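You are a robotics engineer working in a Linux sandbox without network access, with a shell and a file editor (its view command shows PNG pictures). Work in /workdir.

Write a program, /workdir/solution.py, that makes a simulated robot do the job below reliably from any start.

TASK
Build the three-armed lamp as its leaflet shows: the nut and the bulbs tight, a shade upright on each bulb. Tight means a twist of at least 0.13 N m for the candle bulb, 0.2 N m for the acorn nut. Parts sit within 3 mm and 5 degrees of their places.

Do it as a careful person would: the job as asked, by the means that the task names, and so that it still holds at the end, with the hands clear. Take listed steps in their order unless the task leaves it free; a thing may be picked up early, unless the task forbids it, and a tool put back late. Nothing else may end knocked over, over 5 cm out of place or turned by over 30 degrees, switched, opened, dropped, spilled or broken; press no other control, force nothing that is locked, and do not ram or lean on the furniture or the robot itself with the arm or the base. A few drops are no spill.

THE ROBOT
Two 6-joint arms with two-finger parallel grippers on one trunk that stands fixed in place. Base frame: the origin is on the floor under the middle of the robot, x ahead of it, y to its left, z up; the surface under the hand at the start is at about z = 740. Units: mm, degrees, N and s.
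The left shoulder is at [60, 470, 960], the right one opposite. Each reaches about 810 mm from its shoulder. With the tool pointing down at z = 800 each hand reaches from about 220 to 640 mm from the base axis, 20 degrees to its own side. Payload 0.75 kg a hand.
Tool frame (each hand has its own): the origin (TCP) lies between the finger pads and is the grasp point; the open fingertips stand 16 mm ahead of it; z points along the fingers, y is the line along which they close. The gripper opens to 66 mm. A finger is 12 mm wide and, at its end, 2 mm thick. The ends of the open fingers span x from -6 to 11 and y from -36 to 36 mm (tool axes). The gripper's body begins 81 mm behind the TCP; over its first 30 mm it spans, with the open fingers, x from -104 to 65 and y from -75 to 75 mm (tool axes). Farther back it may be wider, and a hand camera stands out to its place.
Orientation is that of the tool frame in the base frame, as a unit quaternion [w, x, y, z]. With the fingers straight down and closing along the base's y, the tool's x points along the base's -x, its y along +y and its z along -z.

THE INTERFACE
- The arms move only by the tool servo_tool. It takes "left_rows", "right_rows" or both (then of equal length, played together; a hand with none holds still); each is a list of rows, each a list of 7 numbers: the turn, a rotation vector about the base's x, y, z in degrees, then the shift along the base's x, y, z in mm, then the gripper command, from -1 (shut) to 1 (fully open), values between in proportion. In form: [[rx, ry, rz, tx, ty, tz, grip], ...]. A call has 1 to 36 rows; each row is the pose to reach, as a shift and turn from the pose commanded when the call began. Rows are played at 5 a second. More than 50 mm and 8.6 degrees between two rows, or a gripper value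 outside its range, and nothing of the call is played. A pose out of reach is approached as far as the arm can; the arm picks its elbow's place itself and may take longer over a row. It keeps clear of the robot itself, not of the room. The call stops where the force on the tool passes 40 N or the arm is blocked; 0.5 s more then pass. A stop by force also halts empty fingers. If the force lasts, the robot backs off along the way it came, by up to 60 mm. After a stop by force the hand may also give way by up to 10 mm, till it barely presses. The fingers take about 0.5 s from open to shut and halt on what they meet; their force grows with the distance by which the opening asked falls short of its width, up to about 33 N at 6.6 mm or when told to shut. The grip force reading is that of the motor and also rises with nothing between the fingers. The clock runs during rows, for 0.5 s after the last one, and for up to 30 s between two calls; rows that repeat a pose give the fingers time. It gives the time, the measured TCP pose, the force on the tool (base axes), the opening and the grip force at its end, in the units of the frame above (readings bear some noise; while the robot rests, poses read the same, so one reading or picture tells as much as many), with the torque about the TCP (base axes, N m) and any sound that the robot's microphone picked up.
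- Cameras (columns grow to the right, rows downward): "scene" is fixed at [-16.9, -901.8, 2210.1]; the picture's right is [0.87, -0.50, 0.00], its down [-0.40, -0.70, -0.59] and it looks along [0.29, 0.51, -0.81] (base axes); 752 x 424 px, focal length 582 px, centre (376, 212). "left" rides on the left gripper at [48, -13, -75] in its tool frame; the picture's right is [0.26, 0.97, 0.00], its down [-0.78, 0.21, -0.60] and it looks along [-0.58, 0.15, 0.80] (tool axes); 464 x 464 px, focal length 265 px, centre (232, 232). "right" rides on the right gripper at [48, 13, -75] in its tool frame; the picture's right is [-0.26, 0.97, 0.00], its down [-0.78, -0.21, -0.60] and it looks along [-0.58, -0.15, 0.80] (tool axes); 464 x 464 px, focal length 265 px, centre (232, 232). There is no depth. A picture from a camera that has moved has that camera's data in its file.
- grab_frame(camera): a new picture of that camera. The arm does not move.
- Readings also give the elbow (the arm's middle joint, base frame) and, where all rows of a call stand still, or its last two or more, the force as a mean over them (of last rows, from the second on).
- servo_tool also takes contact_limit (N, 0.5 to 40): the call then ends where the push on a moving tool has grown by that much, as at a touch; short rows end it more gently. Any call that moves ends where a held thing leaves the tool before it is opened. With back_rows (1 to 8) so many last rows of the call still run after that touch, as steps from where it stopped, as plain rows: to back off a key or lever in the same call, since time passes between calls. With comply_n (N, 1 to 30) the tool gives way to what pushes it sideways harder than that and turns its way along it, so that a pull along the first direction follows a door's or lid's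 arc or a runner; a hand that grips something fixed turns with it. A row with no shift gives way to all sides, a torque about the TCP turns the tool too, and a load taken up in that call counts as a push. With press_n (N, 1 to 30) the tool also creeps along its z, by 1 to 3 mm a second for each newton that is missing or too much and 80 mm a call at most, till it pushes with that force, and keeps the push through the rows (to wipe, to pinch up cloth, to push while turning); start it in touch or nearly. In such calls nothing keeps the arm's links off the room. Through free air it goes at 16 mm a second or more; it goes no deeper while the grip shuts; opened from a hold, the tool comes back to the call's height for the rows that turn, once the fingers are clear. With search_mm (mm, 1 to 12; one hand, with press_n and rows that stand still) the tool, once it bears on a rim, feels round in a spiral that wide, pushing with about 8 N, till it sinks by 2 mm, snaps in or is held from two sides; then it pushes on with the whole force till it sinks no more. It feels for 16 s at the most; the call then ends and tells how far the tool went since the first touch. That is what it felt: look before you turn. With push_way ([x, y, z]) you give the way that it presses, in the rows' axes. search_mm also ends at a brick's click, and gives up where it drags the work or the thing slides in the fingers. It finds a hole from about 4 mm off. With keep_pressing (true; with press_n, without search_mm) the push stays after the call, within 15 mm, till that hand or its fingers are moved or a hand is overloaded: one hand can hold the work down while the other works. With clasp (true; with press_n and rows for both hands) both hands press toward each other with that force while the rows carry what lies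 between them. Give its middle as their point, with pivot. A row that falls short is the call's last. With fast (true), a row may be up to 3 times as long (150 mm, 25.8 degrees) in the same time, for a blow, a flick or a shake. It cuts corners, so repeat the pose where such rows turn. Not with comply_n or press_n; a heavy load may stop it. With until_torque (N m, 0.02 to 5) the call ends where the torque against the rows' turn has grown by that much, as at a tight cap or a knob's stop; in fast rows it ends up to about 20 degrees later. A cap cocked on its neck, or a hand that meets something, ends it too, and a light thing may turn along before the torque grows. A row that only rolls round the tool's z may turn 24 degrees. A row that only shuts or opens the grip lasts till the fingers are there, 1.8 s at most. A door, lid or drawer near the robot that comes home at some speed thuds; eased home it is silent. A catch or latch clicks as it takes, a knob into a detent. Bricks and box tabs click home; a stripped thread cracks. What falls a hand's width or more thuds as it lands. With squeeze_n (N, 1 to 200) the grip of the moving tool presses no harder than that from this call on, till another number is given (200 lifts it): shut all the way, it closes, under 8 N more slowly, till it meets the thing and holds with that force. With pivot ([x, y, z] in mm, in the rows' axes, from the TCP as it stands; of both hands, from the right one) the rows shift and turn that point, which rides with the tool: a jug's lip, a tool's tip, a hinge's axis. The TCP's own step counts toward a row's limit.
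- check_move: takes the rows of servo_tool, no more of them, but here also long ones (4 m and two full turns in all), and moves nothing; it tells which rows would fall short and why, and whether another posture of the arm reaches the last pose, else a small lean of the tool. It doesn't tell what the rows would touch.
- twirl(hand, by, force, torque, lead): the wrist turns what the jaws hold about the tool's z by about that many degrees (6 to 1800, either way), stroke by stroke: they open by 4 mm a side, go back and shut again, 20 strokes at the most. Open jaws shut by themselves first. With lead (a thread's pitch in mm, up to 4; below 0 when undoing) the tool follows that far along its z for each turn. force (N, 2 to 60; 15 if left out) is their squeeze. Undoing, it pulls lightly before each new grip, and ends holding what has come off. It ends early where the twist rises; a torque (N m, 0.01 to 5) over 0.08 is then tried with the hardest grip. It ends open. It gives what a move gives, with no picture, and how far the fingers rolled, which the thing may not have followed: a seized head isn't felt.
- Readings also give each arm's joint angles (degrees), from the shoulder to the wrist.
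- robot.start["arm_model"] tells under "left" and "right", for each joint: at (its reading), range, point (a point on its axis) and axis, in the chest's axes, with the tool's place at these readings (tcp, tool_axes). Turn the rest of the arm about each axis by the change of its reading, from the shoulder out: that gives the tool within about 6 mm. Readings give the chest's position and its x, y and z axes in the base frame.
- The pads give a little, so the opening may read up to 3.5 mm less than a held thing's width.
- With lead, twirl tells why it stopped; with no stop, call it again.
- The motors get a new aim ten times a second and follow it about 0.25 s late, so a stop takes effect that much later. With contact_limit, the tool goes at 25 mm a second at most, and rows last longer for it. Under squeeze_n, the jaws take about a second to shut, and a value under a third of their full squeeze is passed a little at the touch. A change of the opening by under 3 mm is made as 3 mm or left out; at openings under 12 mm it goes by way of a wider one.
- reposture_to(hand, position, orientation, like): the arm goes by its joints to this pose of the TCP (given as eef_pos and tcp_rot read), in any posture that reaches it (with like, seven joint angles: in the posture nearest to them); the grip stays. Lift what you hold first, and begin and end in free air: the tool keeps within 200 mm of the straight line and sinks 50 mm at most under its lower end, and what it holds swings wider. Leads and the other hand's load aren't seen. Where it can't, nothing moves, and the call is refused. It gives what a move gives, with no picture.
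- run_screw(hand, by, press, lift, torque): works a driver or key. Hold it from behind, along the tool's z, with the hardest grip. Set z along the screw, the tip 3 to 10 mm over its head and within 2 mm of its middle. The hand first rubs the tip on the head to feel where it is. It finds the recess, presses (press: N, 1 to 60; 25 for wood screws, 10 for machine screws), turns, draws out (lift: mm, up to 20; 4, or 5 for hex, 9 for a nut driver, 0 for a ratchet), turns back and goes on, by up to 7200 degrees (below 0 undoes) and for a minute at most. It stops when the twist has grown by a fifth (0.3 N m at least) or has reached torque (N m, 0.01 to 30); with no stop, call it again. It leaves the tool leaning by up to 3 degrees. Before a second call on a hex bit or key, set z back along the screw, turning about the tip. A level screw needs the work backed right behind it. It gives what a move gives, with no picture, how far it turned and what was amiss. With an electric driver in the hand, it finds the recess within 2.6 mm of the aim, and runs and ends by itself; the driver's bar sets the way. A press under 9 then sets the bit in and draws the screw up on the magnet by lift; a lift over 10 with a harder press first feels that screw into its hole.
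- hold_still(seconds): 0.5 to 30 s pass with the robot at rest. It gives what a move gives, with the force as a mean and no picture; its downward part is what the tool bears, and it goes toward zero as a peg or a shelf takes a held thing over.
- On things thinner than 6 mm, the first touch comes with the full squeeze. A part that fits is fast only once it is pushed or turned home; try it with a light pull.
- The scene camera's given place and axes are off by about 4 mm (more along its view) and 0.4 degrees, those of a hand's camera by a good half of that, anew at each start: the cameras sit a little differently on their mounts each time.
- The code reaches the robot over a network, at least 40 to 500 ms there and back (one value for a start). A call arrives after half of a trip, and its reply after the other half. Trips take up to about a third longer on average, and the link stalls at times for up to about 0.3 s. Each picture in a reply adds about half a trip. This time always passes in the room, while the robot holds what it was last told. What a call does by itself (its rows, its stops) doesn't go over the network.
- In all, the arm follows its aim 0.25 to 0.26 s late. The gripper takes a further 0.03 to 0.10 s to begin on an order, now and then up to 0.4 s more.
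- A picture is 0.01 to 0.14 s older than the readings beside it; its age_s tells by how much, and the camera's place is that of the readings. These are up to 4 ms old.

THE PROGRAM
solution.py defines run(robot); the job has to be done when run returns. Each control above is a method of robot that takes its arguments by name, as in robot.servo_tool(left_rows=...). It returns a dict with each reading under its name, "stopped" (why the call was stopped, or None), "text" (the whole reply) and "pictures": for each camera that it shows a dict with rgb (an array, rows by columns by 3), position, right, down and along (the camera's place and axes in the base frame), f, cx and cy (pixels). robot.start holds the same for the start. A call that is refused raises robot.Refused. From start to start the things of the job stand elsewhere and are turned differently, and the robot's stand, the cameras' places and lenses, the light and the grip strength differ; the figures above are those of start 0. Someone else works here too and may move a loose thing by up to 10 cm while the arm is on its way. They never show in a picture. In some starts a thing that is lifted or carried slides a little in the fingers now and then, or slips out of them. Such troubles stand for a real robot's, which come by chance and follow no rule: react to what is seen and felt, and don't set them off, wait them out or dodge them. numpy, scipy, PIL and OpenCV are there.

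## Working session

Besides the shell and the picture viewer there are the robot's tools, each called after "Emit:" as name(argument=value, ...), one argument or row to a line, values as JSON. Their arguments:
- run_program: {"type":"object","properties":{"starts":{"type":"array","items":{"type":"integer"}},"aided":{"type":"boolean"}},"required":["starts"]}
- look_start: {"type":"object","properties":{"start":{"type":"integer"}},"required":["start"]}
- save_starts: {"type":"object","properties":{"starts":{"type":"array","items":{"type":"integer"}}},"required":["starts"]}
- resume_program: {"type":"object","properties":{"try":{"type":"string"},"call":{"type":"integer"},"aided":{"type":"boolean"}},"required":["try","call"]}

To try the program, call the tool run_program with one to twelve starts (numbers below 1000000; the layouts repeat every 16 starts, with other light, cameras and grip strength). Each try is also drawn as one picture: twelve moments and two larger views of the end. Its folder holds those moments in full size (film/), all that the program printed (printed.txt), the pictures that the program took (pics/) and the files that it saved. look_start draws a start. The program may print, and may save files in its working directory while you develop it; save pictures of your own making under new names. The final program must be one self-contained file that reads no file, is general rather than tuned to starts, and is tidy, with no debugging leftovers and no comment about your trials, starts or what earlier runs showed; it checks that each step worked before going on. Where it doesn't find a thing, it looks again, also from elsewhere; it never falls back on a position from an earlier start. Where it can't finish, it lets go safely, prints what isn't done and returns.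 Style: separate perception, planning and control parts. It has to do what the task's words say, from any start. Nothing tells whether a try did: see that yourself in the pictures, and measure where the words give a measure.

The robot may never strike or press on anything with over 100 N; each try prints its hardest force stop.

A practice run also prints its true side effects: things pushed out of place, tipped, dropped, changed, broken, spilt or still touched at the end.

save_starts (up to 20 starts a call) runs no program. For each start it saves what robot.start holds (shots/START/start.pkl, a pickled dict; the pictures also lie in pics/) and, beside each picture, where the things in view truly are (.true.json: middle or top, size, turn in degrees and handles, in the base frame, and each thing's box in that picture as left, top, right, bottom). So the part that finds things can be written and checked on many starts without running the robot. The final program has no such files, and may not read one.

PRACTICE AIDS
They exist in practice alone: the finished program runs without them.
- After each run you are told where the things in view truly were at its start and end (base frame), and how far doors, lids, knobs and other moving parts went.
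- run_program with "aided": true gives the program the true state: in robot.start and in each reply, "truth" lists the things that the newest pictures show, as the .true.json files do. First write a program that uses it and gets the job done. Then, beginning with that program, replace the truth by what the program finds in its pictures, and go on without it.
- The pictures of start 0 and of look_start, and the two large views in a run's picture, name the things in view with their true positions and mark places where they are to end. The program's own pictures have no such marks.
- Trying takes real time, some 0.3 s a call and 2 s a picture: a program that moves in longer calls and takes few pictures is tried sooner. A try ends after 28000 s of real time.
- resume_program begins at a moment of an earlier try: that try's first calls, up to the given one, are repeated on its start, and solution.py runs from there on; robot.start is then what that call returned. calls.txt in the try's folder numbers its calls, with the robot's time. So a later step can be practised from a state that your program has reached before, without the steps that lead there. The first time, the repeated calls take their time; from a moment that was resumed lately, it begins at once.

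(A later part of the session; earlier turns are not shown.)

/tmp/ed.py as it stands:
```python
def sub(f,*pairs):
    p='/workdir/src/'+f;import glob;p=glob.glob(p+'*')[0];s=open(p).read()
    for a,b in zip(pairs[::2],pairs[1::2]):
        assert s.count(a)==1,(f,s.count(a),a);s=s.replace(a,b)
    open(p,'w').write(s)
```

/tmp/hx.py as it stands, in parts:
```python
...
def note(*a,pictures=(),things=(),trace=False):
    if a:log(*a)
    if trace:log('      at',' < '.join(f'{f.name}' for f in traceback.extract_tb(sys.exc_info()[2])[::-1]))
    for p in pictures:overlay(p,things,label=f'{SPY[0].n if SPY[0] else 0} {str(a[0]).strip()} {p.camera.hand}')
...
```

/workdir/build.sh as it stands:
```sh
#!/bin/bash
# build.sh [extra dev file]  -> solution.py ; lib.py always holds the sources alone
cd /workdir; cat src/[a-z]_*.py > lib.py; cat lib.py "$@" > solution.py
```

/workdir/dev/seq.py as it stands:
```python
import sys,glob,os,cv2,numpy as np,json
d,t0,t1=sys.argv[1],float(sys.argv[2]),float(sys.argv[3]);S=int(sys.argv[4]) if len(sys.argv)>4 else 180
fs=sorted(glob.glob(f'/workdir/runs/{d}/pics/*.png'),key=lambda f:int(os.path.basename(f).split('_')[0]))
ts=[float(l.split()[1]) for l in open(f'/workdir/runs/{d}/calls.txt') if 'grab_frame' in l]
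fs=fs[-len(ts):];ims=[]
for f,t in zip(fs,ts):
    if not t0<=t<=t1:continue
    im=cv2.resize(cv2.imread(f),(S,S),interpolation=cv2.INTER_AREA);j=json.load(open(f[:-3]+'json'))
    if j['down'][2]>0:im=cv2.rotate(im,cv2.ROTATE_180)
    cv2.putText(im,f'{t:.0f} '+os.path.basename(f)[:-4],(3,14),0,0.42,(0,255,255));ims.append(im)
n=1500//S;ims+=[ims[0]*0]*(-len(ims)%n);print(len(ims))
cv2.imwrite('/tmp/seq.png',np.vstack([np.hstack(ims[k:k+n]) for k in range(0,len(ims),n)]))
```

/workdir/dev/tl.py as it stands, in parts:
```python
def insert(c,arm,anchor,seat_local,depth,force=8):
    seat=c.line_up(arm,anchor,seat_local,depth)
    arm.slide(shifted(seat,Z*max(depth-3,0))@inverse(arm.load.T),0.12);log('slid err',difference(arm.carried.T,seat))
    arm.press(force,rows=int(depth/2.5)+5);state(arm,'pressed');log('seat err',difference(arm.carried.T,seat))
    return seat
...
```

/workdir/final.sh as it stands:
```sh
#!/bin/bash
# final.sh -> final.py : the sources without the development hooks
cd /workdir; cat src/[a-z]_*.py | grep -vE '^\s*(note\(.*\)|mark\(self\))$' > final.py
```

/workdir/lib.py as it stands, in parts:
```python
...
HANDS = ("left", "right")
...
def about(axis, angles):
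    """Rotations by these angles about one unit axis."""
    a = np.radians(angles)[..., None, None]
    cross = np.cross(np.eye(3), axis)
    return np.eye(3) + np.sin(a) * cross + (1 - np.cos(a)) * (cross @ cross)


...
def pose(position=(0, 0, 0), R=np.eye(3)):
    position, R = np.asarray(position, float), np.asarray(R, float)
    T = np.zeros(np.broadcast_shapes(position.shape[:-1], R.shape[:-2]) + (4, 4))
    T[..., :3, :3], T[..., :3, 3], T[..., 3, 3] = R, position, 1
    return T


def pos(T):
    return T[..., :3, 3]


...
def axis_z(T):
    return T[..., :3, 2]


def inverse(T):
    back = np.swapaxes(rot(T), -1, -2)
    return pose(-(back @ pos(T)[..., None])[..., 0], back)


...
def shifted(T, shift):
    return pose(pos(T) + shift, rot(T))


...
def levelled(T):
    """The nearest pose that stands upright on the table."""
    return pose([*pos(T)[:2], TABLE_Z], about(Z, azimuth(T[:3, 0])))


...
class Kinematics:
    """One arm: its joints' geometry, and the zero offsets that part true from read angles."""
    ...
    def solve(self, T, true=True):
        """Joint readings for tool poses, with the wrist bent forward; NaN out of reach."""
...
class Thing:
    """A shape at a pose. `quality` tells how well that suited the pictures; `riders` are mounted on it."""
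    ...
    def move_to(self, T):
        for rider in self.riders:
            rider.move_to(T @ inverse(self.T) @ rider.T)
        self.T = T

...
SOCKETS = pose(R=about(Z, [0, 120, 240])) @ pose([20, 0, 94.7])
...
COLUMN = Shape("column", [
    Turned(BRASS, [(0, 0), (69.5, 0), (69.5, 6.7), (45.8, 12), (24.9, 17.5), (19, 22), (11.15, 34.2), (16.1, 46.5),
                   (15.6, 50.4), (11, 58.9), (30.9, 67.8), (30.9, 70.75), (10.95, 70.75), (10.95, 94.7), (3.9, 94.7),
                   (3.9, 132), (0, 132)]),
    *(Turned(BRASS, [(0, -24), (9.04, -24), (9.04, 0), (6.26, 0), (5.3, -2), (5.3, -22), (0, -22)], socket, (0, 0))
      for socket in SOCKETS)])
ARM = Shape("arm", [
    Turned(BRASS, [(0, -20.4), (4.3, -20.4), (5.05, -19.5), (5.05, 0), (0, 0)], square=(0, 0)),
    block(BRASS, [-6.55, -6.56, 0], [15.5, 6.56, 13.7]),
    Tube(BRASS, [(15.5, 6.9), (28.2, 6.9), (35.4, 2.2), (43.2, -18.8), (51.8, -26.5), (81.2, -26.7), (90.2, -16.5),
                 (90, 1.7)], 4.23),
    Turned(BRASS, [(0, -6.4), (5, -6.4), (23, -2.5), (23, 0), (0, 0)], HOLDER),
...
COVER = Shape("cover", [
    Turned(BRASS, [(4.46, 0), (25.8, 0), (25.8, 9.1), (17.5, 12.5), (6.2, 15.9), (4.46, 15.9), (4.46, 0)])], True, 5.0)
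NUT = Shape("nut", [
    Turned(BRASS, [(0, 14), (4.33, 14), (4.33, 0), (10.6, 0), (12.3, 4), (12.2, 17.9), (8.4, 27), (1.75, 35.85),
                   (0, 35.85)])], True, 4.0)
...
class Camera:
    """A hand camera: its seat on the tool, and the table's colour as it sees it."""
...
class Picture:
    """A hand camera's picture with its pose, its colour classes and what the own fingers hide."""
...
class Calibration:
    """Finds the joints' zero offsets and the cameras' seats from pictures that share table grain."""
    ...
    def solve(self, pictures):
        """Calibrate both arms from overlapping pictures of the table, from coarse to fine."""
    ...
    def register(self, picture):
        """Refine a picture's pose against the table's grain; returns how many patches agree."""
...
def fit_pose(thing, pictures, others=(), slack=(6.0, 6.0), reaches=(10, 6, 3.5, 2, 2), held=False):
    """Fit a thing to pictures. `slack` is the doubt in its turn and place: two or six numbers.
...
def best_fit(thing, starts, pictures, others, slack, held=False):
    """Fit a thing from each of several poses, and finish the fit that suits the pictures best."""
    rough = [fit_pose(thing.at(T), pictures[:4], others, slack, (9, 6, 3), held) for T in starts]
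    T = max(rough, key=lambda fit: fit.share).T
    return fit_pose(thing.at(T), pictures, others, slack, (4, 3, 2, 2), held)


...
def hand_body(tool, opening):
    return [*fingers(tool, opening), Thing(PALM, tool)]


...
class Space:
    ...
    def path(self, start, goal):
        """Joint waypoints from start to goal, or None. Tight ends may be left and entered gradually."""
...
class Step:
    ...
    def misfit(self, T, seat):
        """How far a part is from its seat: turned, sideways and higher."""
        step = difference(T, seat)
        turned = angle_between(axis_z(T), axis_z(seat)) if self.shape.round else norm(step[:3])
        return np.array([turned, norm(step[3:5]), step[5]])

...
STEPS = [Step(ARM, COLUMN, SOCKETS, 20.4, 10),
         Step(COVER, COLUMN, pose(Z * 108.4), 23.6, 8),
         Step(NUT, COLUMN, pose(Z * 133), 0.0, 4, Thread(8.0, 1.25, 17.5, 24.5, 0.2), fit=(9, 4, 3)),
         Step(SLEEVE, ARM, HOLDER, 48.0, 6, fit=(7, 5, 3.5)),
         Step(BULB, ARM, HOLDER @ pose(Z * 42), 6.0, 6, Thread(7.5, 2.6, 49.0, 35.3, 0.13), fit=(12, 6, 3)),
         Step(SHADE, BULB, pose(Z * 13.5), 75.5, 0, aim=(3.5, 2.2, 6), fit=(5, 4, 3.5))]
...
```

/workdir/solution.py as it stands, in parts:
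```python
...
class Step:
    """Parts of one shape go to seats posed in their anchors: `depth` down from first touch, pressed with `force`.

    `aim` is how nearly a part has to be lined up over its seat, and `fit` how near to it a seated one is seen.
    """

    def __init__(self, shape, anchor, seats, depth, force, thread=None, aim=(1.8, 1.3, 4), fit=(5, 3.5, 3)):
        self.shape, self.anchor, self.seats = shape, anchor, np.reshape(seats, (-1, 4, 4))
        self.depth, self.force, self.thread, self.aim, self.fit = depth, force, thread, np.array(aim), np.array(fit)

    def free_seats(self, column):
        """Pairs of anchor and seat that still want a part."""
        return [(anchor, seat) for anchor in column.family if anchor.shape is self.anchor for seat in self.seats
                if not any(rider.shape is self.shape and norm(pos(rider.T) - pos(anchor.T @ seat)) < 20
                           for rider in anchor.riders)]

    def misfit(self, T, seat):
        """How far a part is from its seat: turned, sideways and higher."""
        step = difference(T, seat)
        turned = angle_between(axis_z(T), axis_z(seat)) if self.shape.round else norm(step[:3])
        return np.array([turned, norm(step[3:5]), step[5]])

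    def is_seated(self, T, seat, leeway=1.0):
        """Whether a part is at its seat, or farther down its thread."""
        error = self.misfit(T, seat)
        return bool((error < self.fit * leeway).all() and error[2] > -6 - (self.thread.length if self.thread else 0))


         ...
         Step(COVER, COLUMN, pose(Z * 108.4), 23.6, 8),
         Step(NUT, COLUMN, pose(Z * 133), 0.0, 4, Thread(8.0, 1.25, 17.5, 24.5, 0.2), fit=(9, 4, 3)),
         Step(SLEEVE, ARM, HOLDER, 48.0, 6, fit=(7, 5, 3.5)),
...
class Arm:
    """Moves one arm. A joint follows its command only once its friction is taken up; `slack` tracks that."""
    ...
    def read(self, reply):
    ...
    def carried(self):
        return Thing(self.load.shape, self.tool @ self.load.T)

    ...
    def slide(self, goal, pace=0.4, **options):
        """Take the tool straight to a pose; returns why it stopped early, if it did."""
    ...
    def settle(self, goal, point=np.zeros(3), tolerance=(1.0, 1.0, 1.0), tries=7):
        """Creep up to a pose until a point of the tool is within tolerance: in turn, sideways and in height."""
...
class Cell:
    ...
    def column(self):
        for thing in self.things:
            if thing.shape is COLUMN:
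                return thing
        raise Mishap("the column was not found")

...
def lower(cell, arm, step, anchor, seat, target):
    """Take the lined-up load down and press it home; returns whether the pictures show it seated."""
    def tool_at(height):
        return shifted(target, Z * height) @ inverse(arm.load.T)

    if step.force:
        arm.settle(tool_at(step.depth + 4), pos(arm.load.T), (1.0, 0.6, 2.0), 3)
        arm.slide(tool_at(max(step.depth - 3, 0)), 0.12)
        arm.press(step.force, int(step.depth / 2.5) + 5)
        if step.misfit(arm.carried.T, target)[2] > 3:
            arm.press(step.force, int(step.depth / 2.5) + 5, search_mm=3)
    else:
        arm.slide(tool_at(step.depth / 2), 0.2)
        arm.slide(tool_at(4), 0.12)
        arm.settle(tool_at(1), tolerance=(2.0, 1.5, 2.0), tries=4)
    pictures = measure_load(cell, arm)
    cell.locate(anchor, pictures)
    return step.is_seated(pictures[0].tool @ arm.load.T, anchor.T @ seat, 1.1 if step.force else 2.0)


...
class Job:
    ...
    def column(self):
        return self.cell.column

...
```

View /tmp/z.png

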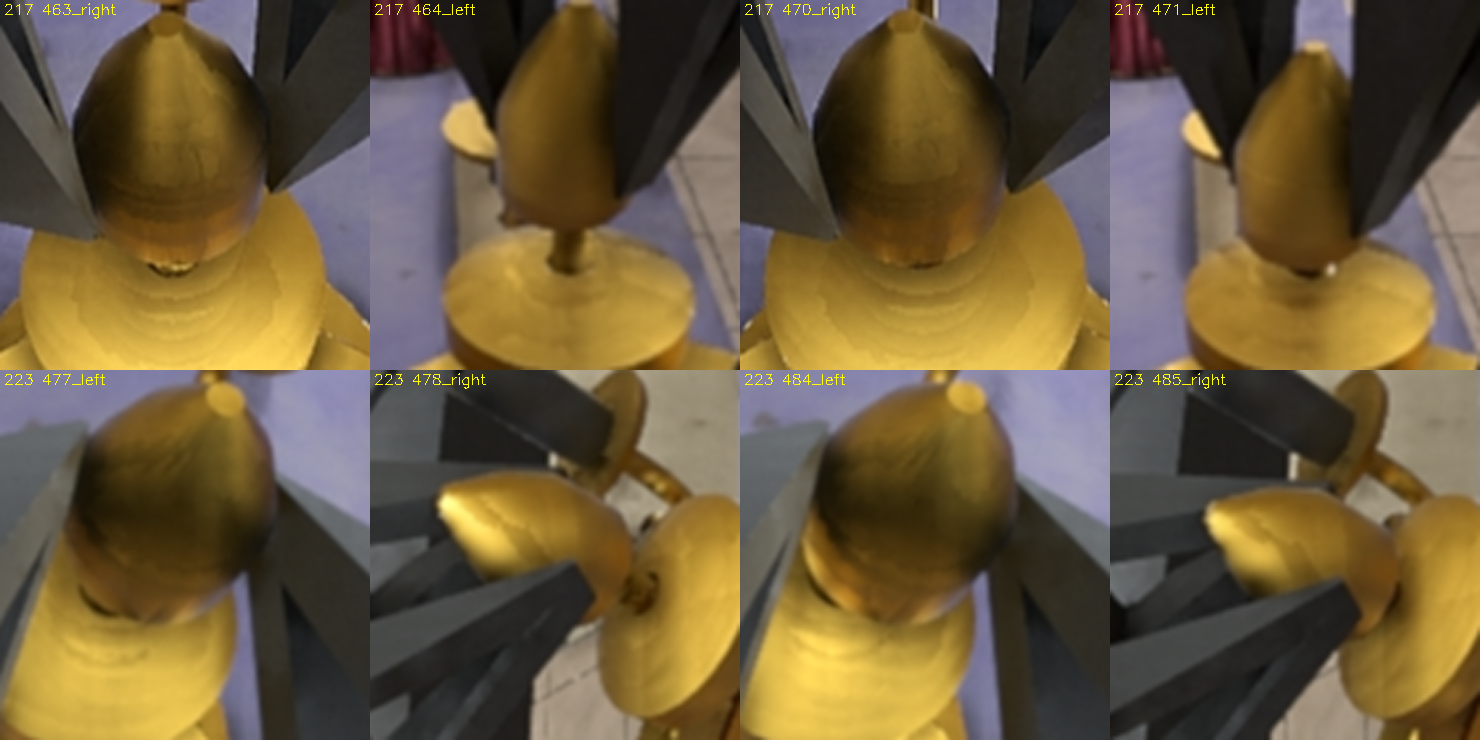

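```bash
cd /workdir; sed -n 1,72p src/d_pictures.py; sed -n 86,110p src/d_pictures.py; grep -n "^class Thing" -A48 src/b_shapes.py; cat runs/032_start217/pics/470_right.json; sed -n 1,9p src/c_parts.py
```

```text
# ======================================================================================
# Perception: pictures, and where they were taken from
# ======================================================================================

def blur(image, sigma):
    return cv2.GaussianBlur(image, (0, 0), sigma)


def sample(image, uv):
    uv = uv.astype(np.float32)
    flat = uv.reshape(-1, uv.shape[-2], 2)
    values = cv2.remap(image, flat[..., 0], flat[..., 1], cv2.INTER_LINEAR, borderMode=cv2.BORDER_REPLICATE)
    return values.reshape(uv.shape[:-1] + image.shape[2:])


def flattened(image, H, shape):
    return cv2.warpPerspective(image, H, shape[::-1], flags=cv2.INTER_LINEAR | cv2.WARP_INVERSE_MAP)


def ramp(values, zero, one):
    return np.clip((values - zero) / (one - zero), 0, 1)


def log_colour(rgb, sigma):
    """Log blue and red against green, and log green."""
    logs = np.log(blur(rgb.astype(np.float32), sigma) + 4)
    return logs[..., 2] - logs[..., 1], logs[..., 0] - logs[..., 1], logs[..., 1]


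class Camera:
    """A hand camera: its seat on the tool, and the table's colour as it sees it."""

    def __init__(self, hand, kinematics):
        side = 1 if hand == "left" else -1
        axes = frame([-0.5755, 0.1542 * side, 0.8032], [-0.7758, 0.2079 * side, -0.5958])
        self.hand, self.kinematics = hand, kinematics
        self.nominal = pose([47.6, -12.7 * side, -75.3], axes)
        self.mount = self.nominal.copy()
        self.colours = []

    def place(self, joints):
        return self.kinematics.tool(joints) @ self.mount

    def table_colour(self, rgb):
        blue, red, light = log_colour(rgb[::3, ::3], 0.7)
        table = (blue > 0.1) & (blue > red) & (light > 3.9)
        if table.mean() > 0.15 or table.any() and not self.colours:
            self.colours.append([np.median(channel[table]) for channel in (blue, red, light)])
        return np.median(self.colours, 0)


class Picture:
    """A hand camera's picture with its pose, its colour classes and what the own fingers hide."""

    def __init__(self, camera, data, joints, opening):
        self.camera, self.rgb, self.opening = camera, data["rgb"], opening
        self.focal, self.centre = data["f"], np.array([data["cx"], data["cy"]]) - 0.5
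        self.size = np.array(self.rgb.shape[1::-1])
        told = pose(data["position"], frame(data["along"], data["down"]))
        self.joints = camera.kinematics.solve(told @ inverse(camera.nominal), true=False)
        if np.isnan(self.joints).any():
            self.joints = joints
        self.T = camera.place(self.joints)
        self.colour = blur(self.rgb.astype(np.float32), 0.6)
        self.classes = self._classify(camera.table_colour(self.rgb))
        self.fingers = self._finger_mask()

    @property
    def tool(self):
        return self.T @ inverse(self.camera.mount)
                  TRIM: (ramp(blue, -0.28, -0.42) * ramp(blue, -0.95, -0.78)
                         * ramp(red, 0.04, 0.12) * ramp(red, 0.52, 0.36))}
        return np.array([layers[material] * 255 for material in COLOURS], np.uint8)

    def _finger_mask(self):
        mask = np.zeros(self.rgb.shape[:2], np.uint8)
        for finger in fingers(pose(), self.opening):
            local = apply(inverse(self.camera.mount) @ finger.T, finger.shape.pieces[0].hull.points)
            uv = local[:, :2] / np.maximum(local[:, 2:], 4) * self.focal + self.centre
            cv2.fillConvexPoly(mask, cv2.convexHull(np.round(uv).astype(np.int32)), 1)
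        return cv2.dilate(mask, np.ones((9, 9), np.uint8)) > 0

    def project(self, points):
        """Pixels and depths."""
        local = (points - pos(self.T)) @ rot(self.T)
        return local[..., :2] / np.maximum(local[..., 2:], 1) * self.focal + self.centre, local[..., 2]

    def sees(self, points, margin=3):
        """Pixels of the points, and whether they are in the picture and clear of the fingers."""
        uv, depth = self.project(points)
        inside = (depth > 15) & (uv > margin).all(-1) & (uv < self.size - 1 - margin).all(-1)
        pixels = np.clip(uv + 0.5, 0, self.size - 1).astype(np.intp)
        return pixels, inside & ~self.fingers[pixels[..., 1], pixels[..., 0]]

    def cover(self, things):
239:class Thing:
240-    """A shape at a pose. `quality` tells how well that suited the pictures; `riders` are mounted on it."""
241-
242-    def __init__(self, shape, T):
243-        self.shape, self.T, self.quality, self.riders = shape, T, 1.0, []
244-
245-    def move_to(self, T):
246-        for rider in self.riders:
247-            rider.move_to(T @ inverse(self.T) @ rider.T)
248-        self.T = T
249-
250-    def at(self, T):
251-        """A copy of the thing, with all that it carries, at another pose."""
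252-        copy = Thing(self.shape, T)
253-        copy.riders = [rider.at(T @ inverse(self.T) @ rider.T) for rider in self.riders]
254-        return copy
255-
256-    @property
257-    def family(self):
258-        """The thing and all that it carries."""
259-        return [self] + [thing for rider in self.riders for thing in rider.family]
260-
261-    @property
262-    def middle(self):
263-        return apply(self.T, self.shape.middle[None])[0]
264-
265-    def edges(self, eye, gap):
266-        points, tangents, outward, *rest = self.shape.edges((eye - pos(self.T)) @ rot(self.T), gap)
267-        return apply(self.T, points), tangents @ rot(self.T).T, outward @ rot(self.T).T, *rest
268-
269-    def distance(self, points, within):
270-        """Distances of points from the thing, cut off at `within`."""
271-        result = np.full(points.shape[:-1], float(within))
272-        offset = points - self.middle
273-        near = np.einsum("...i,...i", offset, offset) < (self.shape.radius + within) ** 2
274-        if near.any():
275-            result[near] = np.minimum(within, self.shape.distance((points[near] - pos(self.T)) @ rot(self.T)))
276-        return result
{"position": [276.5, -22.8, 964.3], "right": [-0.487, 0.8719, 0.0512], "down": [0.6549, 0.3257, 0.6819], "along": [0.5778, 0.3656, -0.7297], "f": 265.1, "cx": 232.0, "cy": 232.0, "age_s": 0.03}

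# ======================================================================================
# The lamp's parts, the fixtures on the table, and the robot's own shape
# ======================================================================================

SOCKETS = pose(R=about(Z, [0, 120, 240])) @ pose([20, 0, 94.7])
HOLDER = pose([90, 0, 8.1])
```

```bash
cd /workdir; cat > dev/nutfit.py <<'EOF'
import sys,glob,os,json
sys.path.insert(0,'/workdir')
from lib import *
import lib
lib.note=lambda *a,**k:None
np.set_printoptions(precision=2,suppress=True,linewidth=200)
d,cx,cy,yaw=sys.argv[1],*map(float,sys.argv[2:5]);pairs=[p.split(',') for p in sys.argv[5:]]
cams={h:Camera(h,Kinematics(h)) for h in HANDS};cal=Calibration(cams)
def pic(n,op=66):
    f=f'/workdir/runs/{d}/pics/{n}';j=json.load(open(f+'.json'));j['rgb']=cv2.imread(f+'.png')[...,::-1].copy()
    return Picture(cams[n.split('_')[1]],j,None,op)
fs=sorted((os.path.basename(f)[:-4] for f in glob.glob(f'/workdir/runs/{d}/pics/*.png')),key=lambda f:int(f.split('_')[0]))
fs=[f for f in fs if not f.startswith('000')]
cal.solve([pic(n) for n in fs[:16]])
lamp=Thing(COLUMN,pose([cx,cy,740],about(Z,yaw+90)))
lamp.riders=[Thing(ARM,lamp.T@s) for s in SOCKETS]+[Thing(COVER,lamp.T@STEPS[1].seats[0])]
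step=STEPS[2];load=None
for a,b in pairs:
    ps=[pic(a,25),pic(b)]
    for p in ps:cal.register(p)
    tool=ps[0].tool;hand=hand_body(tool,25)
    if load is None:
        load=Thing(NUT,inverse(tool)@pose(pos(tool)-Z*12));starts=[inverse(tool)@pose(pos(tool)-Z*h-axis_z(tool)*k) for h in (8,12,16) for k in (4,8)]
        load.T=best_fit(load,starts,ps,[lamp]+hand,(6,4),held=True).T
    fit=fit_pose(load,ps,[lamp]+hand,(6,4),held=True);ps[0].T=shifted(ps[0].T,fit.shift);load.T=fit.T
    nut=Thing(NUT,ps[0].tool@load.T);sc=hand_body(ps[0].tool,25)+[nut]
    for _ in range(2):
        lamp.move_to(levelled(lamp.T));f2=fit_pose(lamp,ps,sc,(0.6,0.6,3,3,3,1),(8,5,3,2,2));lamp.move_to(f2.T)
    seat=lamp.T@step.seats[0]
    print(a,b,'misfit',step.misfit(nut.T,seat),'xy',(pos(nut.T)-pos(seat))[:2],'shares',fit.shares,f2.shares,'shift',fit.shift,'tool',pos(tool),axis_z(tool))
    # each picture tied to the lamp on its own
    qs=[]
    for p in ps:
        f3=fit_pose(lamp,[p],sc,(1,1,1,3,3,3),(6,4,3,2,2));p.T=lamp.T@inverse(f3.T)@p.T
    f4=fit_pose(nut,ps,[lamp]+hand_body(ps[0].tool,25),(6,4));print('     tied',step.misfit(f4.T,seat),(pos(f4.T)-pos(seat))[:2],f4.shares)
EOF
export OMP_NUM_THREADS=1; python dev/nutfit.py 032_start217 323 3 -59 457_right,458_left 463_right,464_left 470_right,471_left > /tmp/a 2>&1 & python dev/nutfit.py 032_start223 371 76 -90 473_left,474_right 477_left,478_right 484_left,485_right > /tmp/b 2>&1; wait; cat /tmp/a /tmp/b
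```

```text
457_right 458_left misfit [ 5.05  4.09 16.38] xy [-3.   -2.78] shares [0.72 0.75] [0.62 0.64] shift [ 1.27  0.39 -1.21] tool [323.41   0.07 910.84] [-0.01 -0.01 -1.  ]
     tied [ 8.27  3.28 16.36] [-2.65 -1.92] [0.64 0.71]
463_right 464_left misfit [0.75 0.53 6.5 ] xy [ 0.36 -0.39] shares [0.7  0.71] [0.62 0.62] shift [ 1.58  0.52 -1.32] tool [325.18   1.63 901.56] [ 0.06  0.06 -1.  ]
     tied [3.35 1.19 6.25] [ 1.09 -0.48] [0.56 0.7 ]
470_right 471_left misfit [ 1.36  2.48 -0.33] xy [1.46 2.01] shares [0.74 0.82] [0.48 0.68] shift [ 2.41  0.97 -2.23] tool [325.81   3.24 895.15] [ 0.06  0.09 -0.99]
     tied [ 2.45  2.87 -0.32] [2.1  1.96] [0.46 0.78]
473_left 474_right misfit [ 8.39 24.35 29.21] xy [-24.35  -0.26] shares [0.44 0.05] [0.62 0.68] shift [-0.27 -0.44 -0.24] tool [364.44  79.75 906.67] [ 0.83  0.23 -0.51]
     tied [ 7.91 24.63 29.67] [-24.63   0.02] [0.49 0.06]
477_left 478_right misfit [ 6.09 24.68 17.84] xy [-23.5   -7.53] shares [0.27 0.18] [0.57 0.68] shift [-0.12 -0.16  0.02] tool [366.63  74.41 893.85] [ 0.85  0.21 -0.48]
     tied [ 8.54 24.83 17.93] [-23.09  -9.13] [0.31 0.11]
484_left 485_right misfit [ 7.4  23.75 13.59] xy [-21.8   -9.43] shares [0.39 0.19] [0.54 0.7 ] shift [ 1.09  1.04 -0.41] tool [368.65  72.03 888.67] [ 0.86  0.2  -0.48]
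     tied [ 7.82 24.27 13.3 ] [-22.01 -10.23] [0.37 0.07]
```

```bash
cd /workdir; sed -i 's/starts=\[inverse(tool)@pose(pos(tool)-Z\*h-axis_z(tool)\*k) for h in (8,12,16) for k in (4,8)\]/starts=[inverse(tool)@pose([cx+x,cy+y,873+h]) for h in (10,17) for x in (-4,4) for y in (-4,4)]/' dev/nutfit.py; python dev/nutfit.py 032_start223 371 76 -90 473_left,474_right 477_left,478_right 484_left,485_right; echo; for k in bulb; do for r in runs/02[4-8]_*; do awk -v k=$k '/fetch/{n=($3==k)} /tighten/{n=0} n&&/lowered/{gsub(/[\[\]]/," ");printf "%s ",$4} n&&/did not stay/{printf "<FELL "}' $r/log.txt; done; echo; done
```

```text
473_left 474_right misfit [ 3.74  6.73 19.32] xy [-3.67  5.65] shares [0.57 0.63] [0.71 0.69] shift [ 0.6  -0.46 -0.92] tool [364.44  79.75 906.67] [ 0.83  0.23 -0.51]
     tied [ 4.26  6.35 18.9 ] [-3.36  5.39] [0.53 0.72]
477_left 478_right misfit [1.86 0.71 6.65] xy [ 0.34 -0.62] shares [0.62 0.72] [0.66 0.69] shift [ 1.21 -0.35 -1.51] tool [366.63  74.41 893.85] [ 0.85  0.21 -0.48]
     tied [1.13 1.36 6.4 ] [ 0.61 -1.22] [0.53 0.73]
484_left 485_right misfit [1.56 3.34 2.12] xy [ 2.03 -2.65] shares [0.59 0.71] [0.68 0.7 ] shift [ 1.18 -0.07 -1.58] tool [368.65  72.03 888.67] [ 0.86  0.2  -0.48]
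     tied [1.29 3.94 1.58] [ 2.3 -3.2] [0.52 0.75]

1.13 0.41 1.22 0.59 0.44 0.78 0.78 6.28 0.5 0.14 4.22 0.2 0.72 1.53 0.66 0.75 1.17 0.98 3.75 0.53 1.9 0.42 0.59 1.48 1.45 0.5 2.57 1.09 2.11 0.22 0.41 0.24 0.82 0.86 2.02 0.16 0.49 1.35 1.64 1.94 1.72 2.78 1.44 1.23 0.57 0.34 0.71 0.63 1.37 0.7 0.99 3.52 0.28 0.68 0.35 0.32 1.14 0.24 0.19 2.38 0.41 0.46 1.26 1.08 1.13 0.71 1.65 0.15 0.3 0.3 0.57 
```

```bash
cd /workdir; cat > dev/nutdrift.py <<'EOF'
import sys,glob,pickle,re
sys.path.insert(0,'/workdir')
from lib import *
np.set_printoptions(precision=1,suppress=True,linewidth=200,floatmode='fixed',sign=' ')
for r in sorted(glob.glob('/workdir/runs/02[4-8]_*')):
    try:C={c[0]:c for c in pickle.load(open(r+'/calls.pkl','rb'))}
    except Exception:continue
    on=False;lined=None
    for l in open(r+'/log.txt'):
        w=l.split()
        if len(w)<2:continue
        if w[1]=='fetch':on=w[2]=='nut'
        if w[1]=='tighten':on=False
        if on and w[1]=='lined':lined=int(w[0])
        if on and w[1]=='pressed':
            n=int(w[0]);hand='left' if 'left_rows' in C[n][2] else 'right'
            P=lambda k:np.array(C[k][3][hand+'_eef_pos'])
            k0=max(k for k in range(lined-4,lined) if C[k][1]=='servo_tool')
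            q=C[n][3][hand+'_tcp_rot'];z=Rotation.from_quat(q[1:]+q[:1]).as_matrix()[2,2]
            print(r[-3:],hand[0],f'tilt{np.degrees(np.arccos(-z)):3.0f}',' '.join(('P' if 'press_n' in C[k][2] else 'S' if k==n-1 else 's')+str(P(k)-P(k0)) for k in range(max(lined+1,n-2),n+1)))
EOF
python dev/nutdrift.py
```

```text
112 r tilt 88 s[-1.5 -0.6 -1.5] S[-2.2 -0.2 -3.9] P[-1.4 -0.1 -5.5]
117 r tilt 61 s[ 0.7 -0.7 -7.8] S[ 0.6 -0.6 -7.8] P[ 0.7 -0.4 -7.9]
119 r tilt 59 s[ 1.7  0.6  1.2] S[-0.3  0.4 -5.8] P[-0.3  0.5 -5.9]
122 l tilt 82 s[ 0.0 -0.8 -0.2] S[-0.4  0.3 -5.4] P[ 0.2  0.5 -6.6]
124 l tilt 56 s[ 0.1  0.2 -1.7] S[ 0.6 -1.3 -5.4] P[-0.4 -1.6 -6.9]
129 l tilt 61 s[-1.3  1.1 -3.0] S[-0.7  1.5 -4.6] P[ 1.1  0.9 -5.8]
130 r tilt 90 s[ 0.4  0.3 -3.2] S[ 0.0  0.2 -7.0] P[ 0.6  0.2 -9.4]
131 l tilt 77 s[-0.7 -0.4 -3.1] S[-0.9 -0.5 -6.5] P[-0.7 -0.8 -6.8]
132 l tilt 57 s[ 0.0 -0.5 -0.3] S[ 0.5 -1.5 -4.1] P[-0.1 -0.7 -5.4]
132 r tilt 83 s[-0.8 -1.3 -3.3] S[-0.5 -0.8 -7.0] P[-0.5 -0.6 -7.2]
134 l tilt 57 s[-0.5  0.4 -0.1] S[-1.2  0.3 -4.4] P[-1.2  0.3 -4.4]
136 r tilt 59 s[ 0.0  0.7 -3.1] S[-0.4  0.2 -5.5] P[ 0.1  0.3 -7.4]
136 l tilt 55 s[ 0.0  0.2  0.7] S[-0.7  0.0 -0.8] P[ 0.0 -0.8 -3.4]
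137 l tilt 91 s[ 0.4  0.6 -3.0] S[ 0.1 -0.4 -5.9] P[ 0.5 -0.3 -7.1]
139 r tilt 67 s[ 0.2  0.3 -0.9] S[-0.3  0.5 -6.0] P[-0.2  0.6 -6.0]
141 r tilt 66 s[ 0.2 -0.7 -1.8] S[-0.2  0.1 -6.6] P[-0.2  0.1 -6.6]
142 r tilt 73 s[-0.6  0.7 -1.2] S[-1.9  0.7 -5.6] P[-1.5  1.2 -7.4]
143 l tilt 81 s[ 0.7 -0.3 -1.1] S[-1.3  0.8 -6.2] P[-0.6  0.9 -7.0]
147 l tilt 68 s[-0.8 -0.6 -0.8] S[-1.0 -0.7 -2.6] P[-1.0 -2.0 -6.7]
160 r tilt 73 s[-1.6 -0.7 -3.5] S[ 0.5 -0.1 -4.9] P[ 0.9  0.2 -6.1]
164 r tilt 63 S[-0.3  0.1 -7.5] P[-0.3  0.1 -7.6]
167 r tilt 72 S[ 1.4  1.0 -2.4] P[ 0.1  0.7 -6.0]
170 l tilt 75 s[-0.5  0.3 -2.3] S[ 0.3 -0.3 -3.0] P[ 0.4  0.3 -5.6]
173 r tilt 55 s[-0.2 -0.9 -4.8] S[-0.1 -0.4 -7.2] P[-0.1 -0.1 -7.8]
175 l tilt 78 s[ 0.9 -0.3 -0.3] S[ 3.2 -1.7 -3.1] P[ 3.2 -2.2 -4.2]
175 l tilt 16 s[-1.7 -0.9 -3.3] S[-0.3  0.1 -6.7] P[-0.3  0.1 -6.7]
```

```bash
cd /workdir; python - <<'EOF'
exec(open('/tmp/ed.py').read())
sub('k_','''how near to it a seated one is seen.
    """

    def __init__(self, shape, anchor, seats, depth, force, thread=None, aim=(1.8, 1.3, 4), fit=(5, 3.5, 3)):
        self.shape, self.anchor, self.seats = shape, anchor, np.reshape(seats, (-1, 4, 4))
''','''how near to it a seated one is seen.
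    A part that no socket guides stays on only if it is let go within `catch` of its seat's axis.
    """

    def __init__(self, shape, anchor, seats, depth, force, thread=None, aim=(1.8, 1.3, 4), fit=(5, 3.5, 3),
                 catch=np.inf):
        self.shape, self.anchor, self.seats, self.catch = shape, anchor, np.reshape(seats, (-1, 4, 4)), catch
''','fit=(9, 4, 3)),','fit=(9, 4, 3), catch=1.7),')
sub('s_','''        arm.slide(tool_at(max(step.depth - 3, 0)), 0.12)
''','''        if step.depth:
            arm.slide(tool_at(step.depth - 3), 0.12)
        else:
            arm.settle(tool_at(1.5), pos(arm.load.T), (1.5, 0.5, 1.0))
        note("   near", step.misfit(arm.carried.T, target))
''','''    return step.is_seated(pictures[0].tool @ arm.load.T, anchor.T @ seat, 1.1 if step.force else 2.0)
''','''    seen, place = pictures[0].tool @ arm.load.T, anchor.T @ seat
    return step.is_seated(seen, place, 1.1 if step.force else 2.0) and step.misfit(seen, place)[1] < step.catch
''')
EOF
for s in 160 164 167 170 173 175; do echo -n "$s: "; grep -E "fetch nut" runs/028_start$s/log.txt | grep tilt | awk '{printf "%s ",$1}'; echo; done
cat > dev/x_nut.py <<'EOF'


# ---------------- experiment: set the nut on several times
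for _s in STEPS:_s.__dict__.setdefault('catch',np.inf)
_lower,_n=lower,[0]
def lower(*a):
    ok=_lower(*a);_n[0]+=1;note('   verdict',ok);return ok and _n[0]>2
_rise=Arm.rise
def rise(s,h):
    z=s.tool[2,3];c=_rise(s,h);note('   rose',c,s.tool[2,3]-z,s.opening);return c
Arm.rise=rise
STOP=lambda job:any(p.shape is NUT for p in job.column.family)
EOF
cat > dev/res.sh <<'EOF'
#!/bin/bash
# res.sh experiment try call
cd /workdir; (cat dev/h.py dev/$1; echo "RESUME=('$2',$3)") > /tmp/hx.py; ./build.sh /tmp/hx.py; python -m py_compile solution.py
EOF
chmod +x dev/res.sh
```

```text
160: 281 
164: 424 
167: 357 381 
170: 334 
173: 304 
175: 377 419 
```

```bash
cd /workdir; dev/res.sh x_nut.py 028_start175 377
```

```text
(no output)
```

Emit:
resume_program(
  try="028_start175",
  call=377,
)

```text
start 175: the program ran to its end; ended at 910 s after 99 calls; force stops 0; side effects: none; picture: runs/033_start175/film.png
truly, at the start (base frame, mm): lamp column middle [524.0, 113.0, 807.0], turned -82.0 degrees; lamp arm middle [664.0, 321.0, 763.0], turned -29.0 degrees; candle sleeve middle [393.0, 14.0, 764.0], turned -40.0 degrees; small red shade middle [595.0, -64.0, 778.0], turned 103.0 degrees; lamp arm middle [536.0, 360.0, 772.0], turned 97.0 degrees; candle sleeve middle [480.0, -332.0, 764.0], turned 106.0 degrees; small red shade middle [740.0, -363.0, 778.0], turned 165.0 degrees; lamp arm middle [358.0, 167.0, 759.0], turned 140.0 degrees; candle sleeve middle [363.0, -265.0, 764.0], turned -51.0 degrees; small red shade middle [460.0, -213.0, 778.0], turned -177.0 degrees; column cover middle [354.0, 156.0, 748.0], turned 65.0 degrees; candle bulb middle [671.0, 502.0, 757.0], turned -41.0 degrees; candle bulb middle [307.0,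 423.0, 757.0], turned 147.0 degrees; candle bulb middle [527.0, 500.0, 757.0], turned -32.0 degrees; acorn nut middle [647.0, 33.0, 753.0], turned 172.0 degrees; sleeve board middle [355.0, -91.0, 753.0], turned -90.0 degrees
truly, at the end (base frame, mm): lamp column middle [366.0, 74.0, 807.0], turned -90.0 degrees; lamp arm middle [329.0, 138.0, 845.0], turned 120.0 degrees; candle sleeve middle [437.0, -418.0, 764.0], turned -39.0 degrees; small red shade middle [595.0, -64.0, 778.0], turned 103.0 degrees; lamp arm middle [329.0, 11.0, 845.0], turned -120.0 degrees; candle sleeve middle [480.0, -332.0, 764.0], turned 106.0 degrees; small red shade middle [740.0, -363.0, 778.0], turned 165.0 degrees; lamp arm middle [439.0, 74.0, 845.0], turned 0.0 degrees; candle sleeve middle [363.0, -265.0, 764.0], turned -51.0 degrees; small red shade middle [460.0, -213.0, 778.0], turned -177.0 degrees; column cover middle [366.0, 74.0, 857.0], turned 43.0 degrees; candle bulb middle [671.0, 502.0, 757.0], turned -41.0 degrees; candle bulb middle [307.0, 423.0, 757.0], turned 147.0 degrees; candle bulb middle [527.0, 500.0, 757.0], turned -32.0 degrees; acorn nut middle [366.0, 74.0, 890.0], turned 47.0 degrees; sleeve board middle [355.0, -91.0, 753.0], turned -90.0 degrees
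stopped
```

```bash
cd /workdir; grep -vE "refit|load nut" $(ls -d runs/0*_start175 | tail -1)/log.txt | cut -c1-160
```

```text
 377 ---- mark clock 796.4 cpu 2 mem 107
 377 fetch nut [581.63 178.08 753.8 ] left scores [-0.57] width 24.5 lean 16.55 tilt 75.0 [4.   3.56]
 385    around 0.39 [ 0.08  0.07  0.09  0.07 -0.55 -0.46]
 386    shut [-0.3   0.04  0.04  0.78 -0.78 -2.89] width 24.5 24.8
 391    lined [ 0.55  2.5  17.01]
 396    lined [ 0.39  0.14 -2.17]
 403    near [ 0.33  1.04 -0.64]
 404    pressed [1.85 0.65 2.65]
 406    lowered [0.57 0.71 1.89]
 406    verdict True
 408    rose True 14.27 24.6
 412    lined [ 2.93  2.14 15.13]
 416    lined [1.15 0.64 0.65]
 421    near [0.08 0.36 1.16]
 422    pressed [ 0.74  0.14 -0.13]
 424    lowered [ 0.34  1.33 -0.8 ]
 424    verdict True
 426    rose True 15.16 24.6
 430    lined [ 2.05  1.32 17.  ]
 434    lined [2.39 0.63 0.06]
 439    lined [0.48 1.06 1.59]
 446    near [0.31 0.48 1.02]
 447    pressed [0.65 1.02 0.64]
 449    lowered [11.28  2.98  1.49]
 449    verdict False
 451    rose True 15.06 24.6
 455    lined [ 4.03  2.48 15.53]
 459    lined [ 1.06  0.29 -0.56]
 468    near [0.11 0.71 0.3 ]
 469    pressed [ 0.65  0.9  -1.05]
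 471    lowered [ 1.31  1.52 -0.98]
 471    verdict True
 476    inspect [ 1.41  1.4  -0.46]
 476 ---- mark clock 909.4 cpu 11 mem 162
 476 END clock 909.4 cpu 11
```

```bash
cd /workdir; ./final.sh; cp final.py solution.py; python dev/seq.py 032_start217 70 470 187
```

```text
40
```

View /tmp/seq.png

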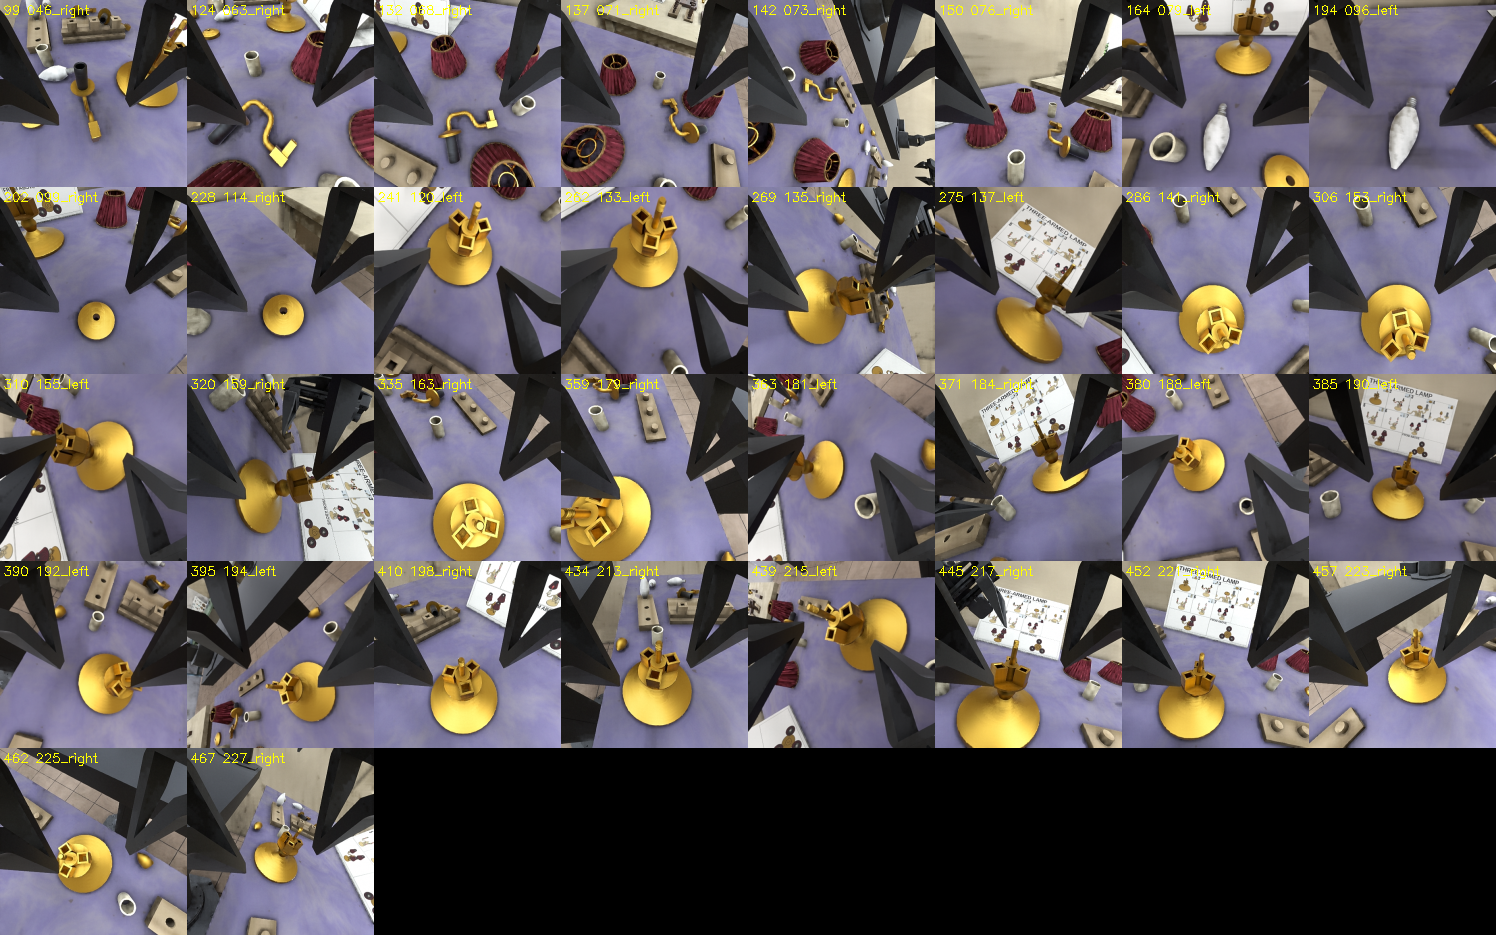

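```bash
cd /workdir; ./build.sh dev/h.py; rm -rf /tmp/src_bak10; cp -r src /tmp/src_bak10
```

```text
(no output)
```

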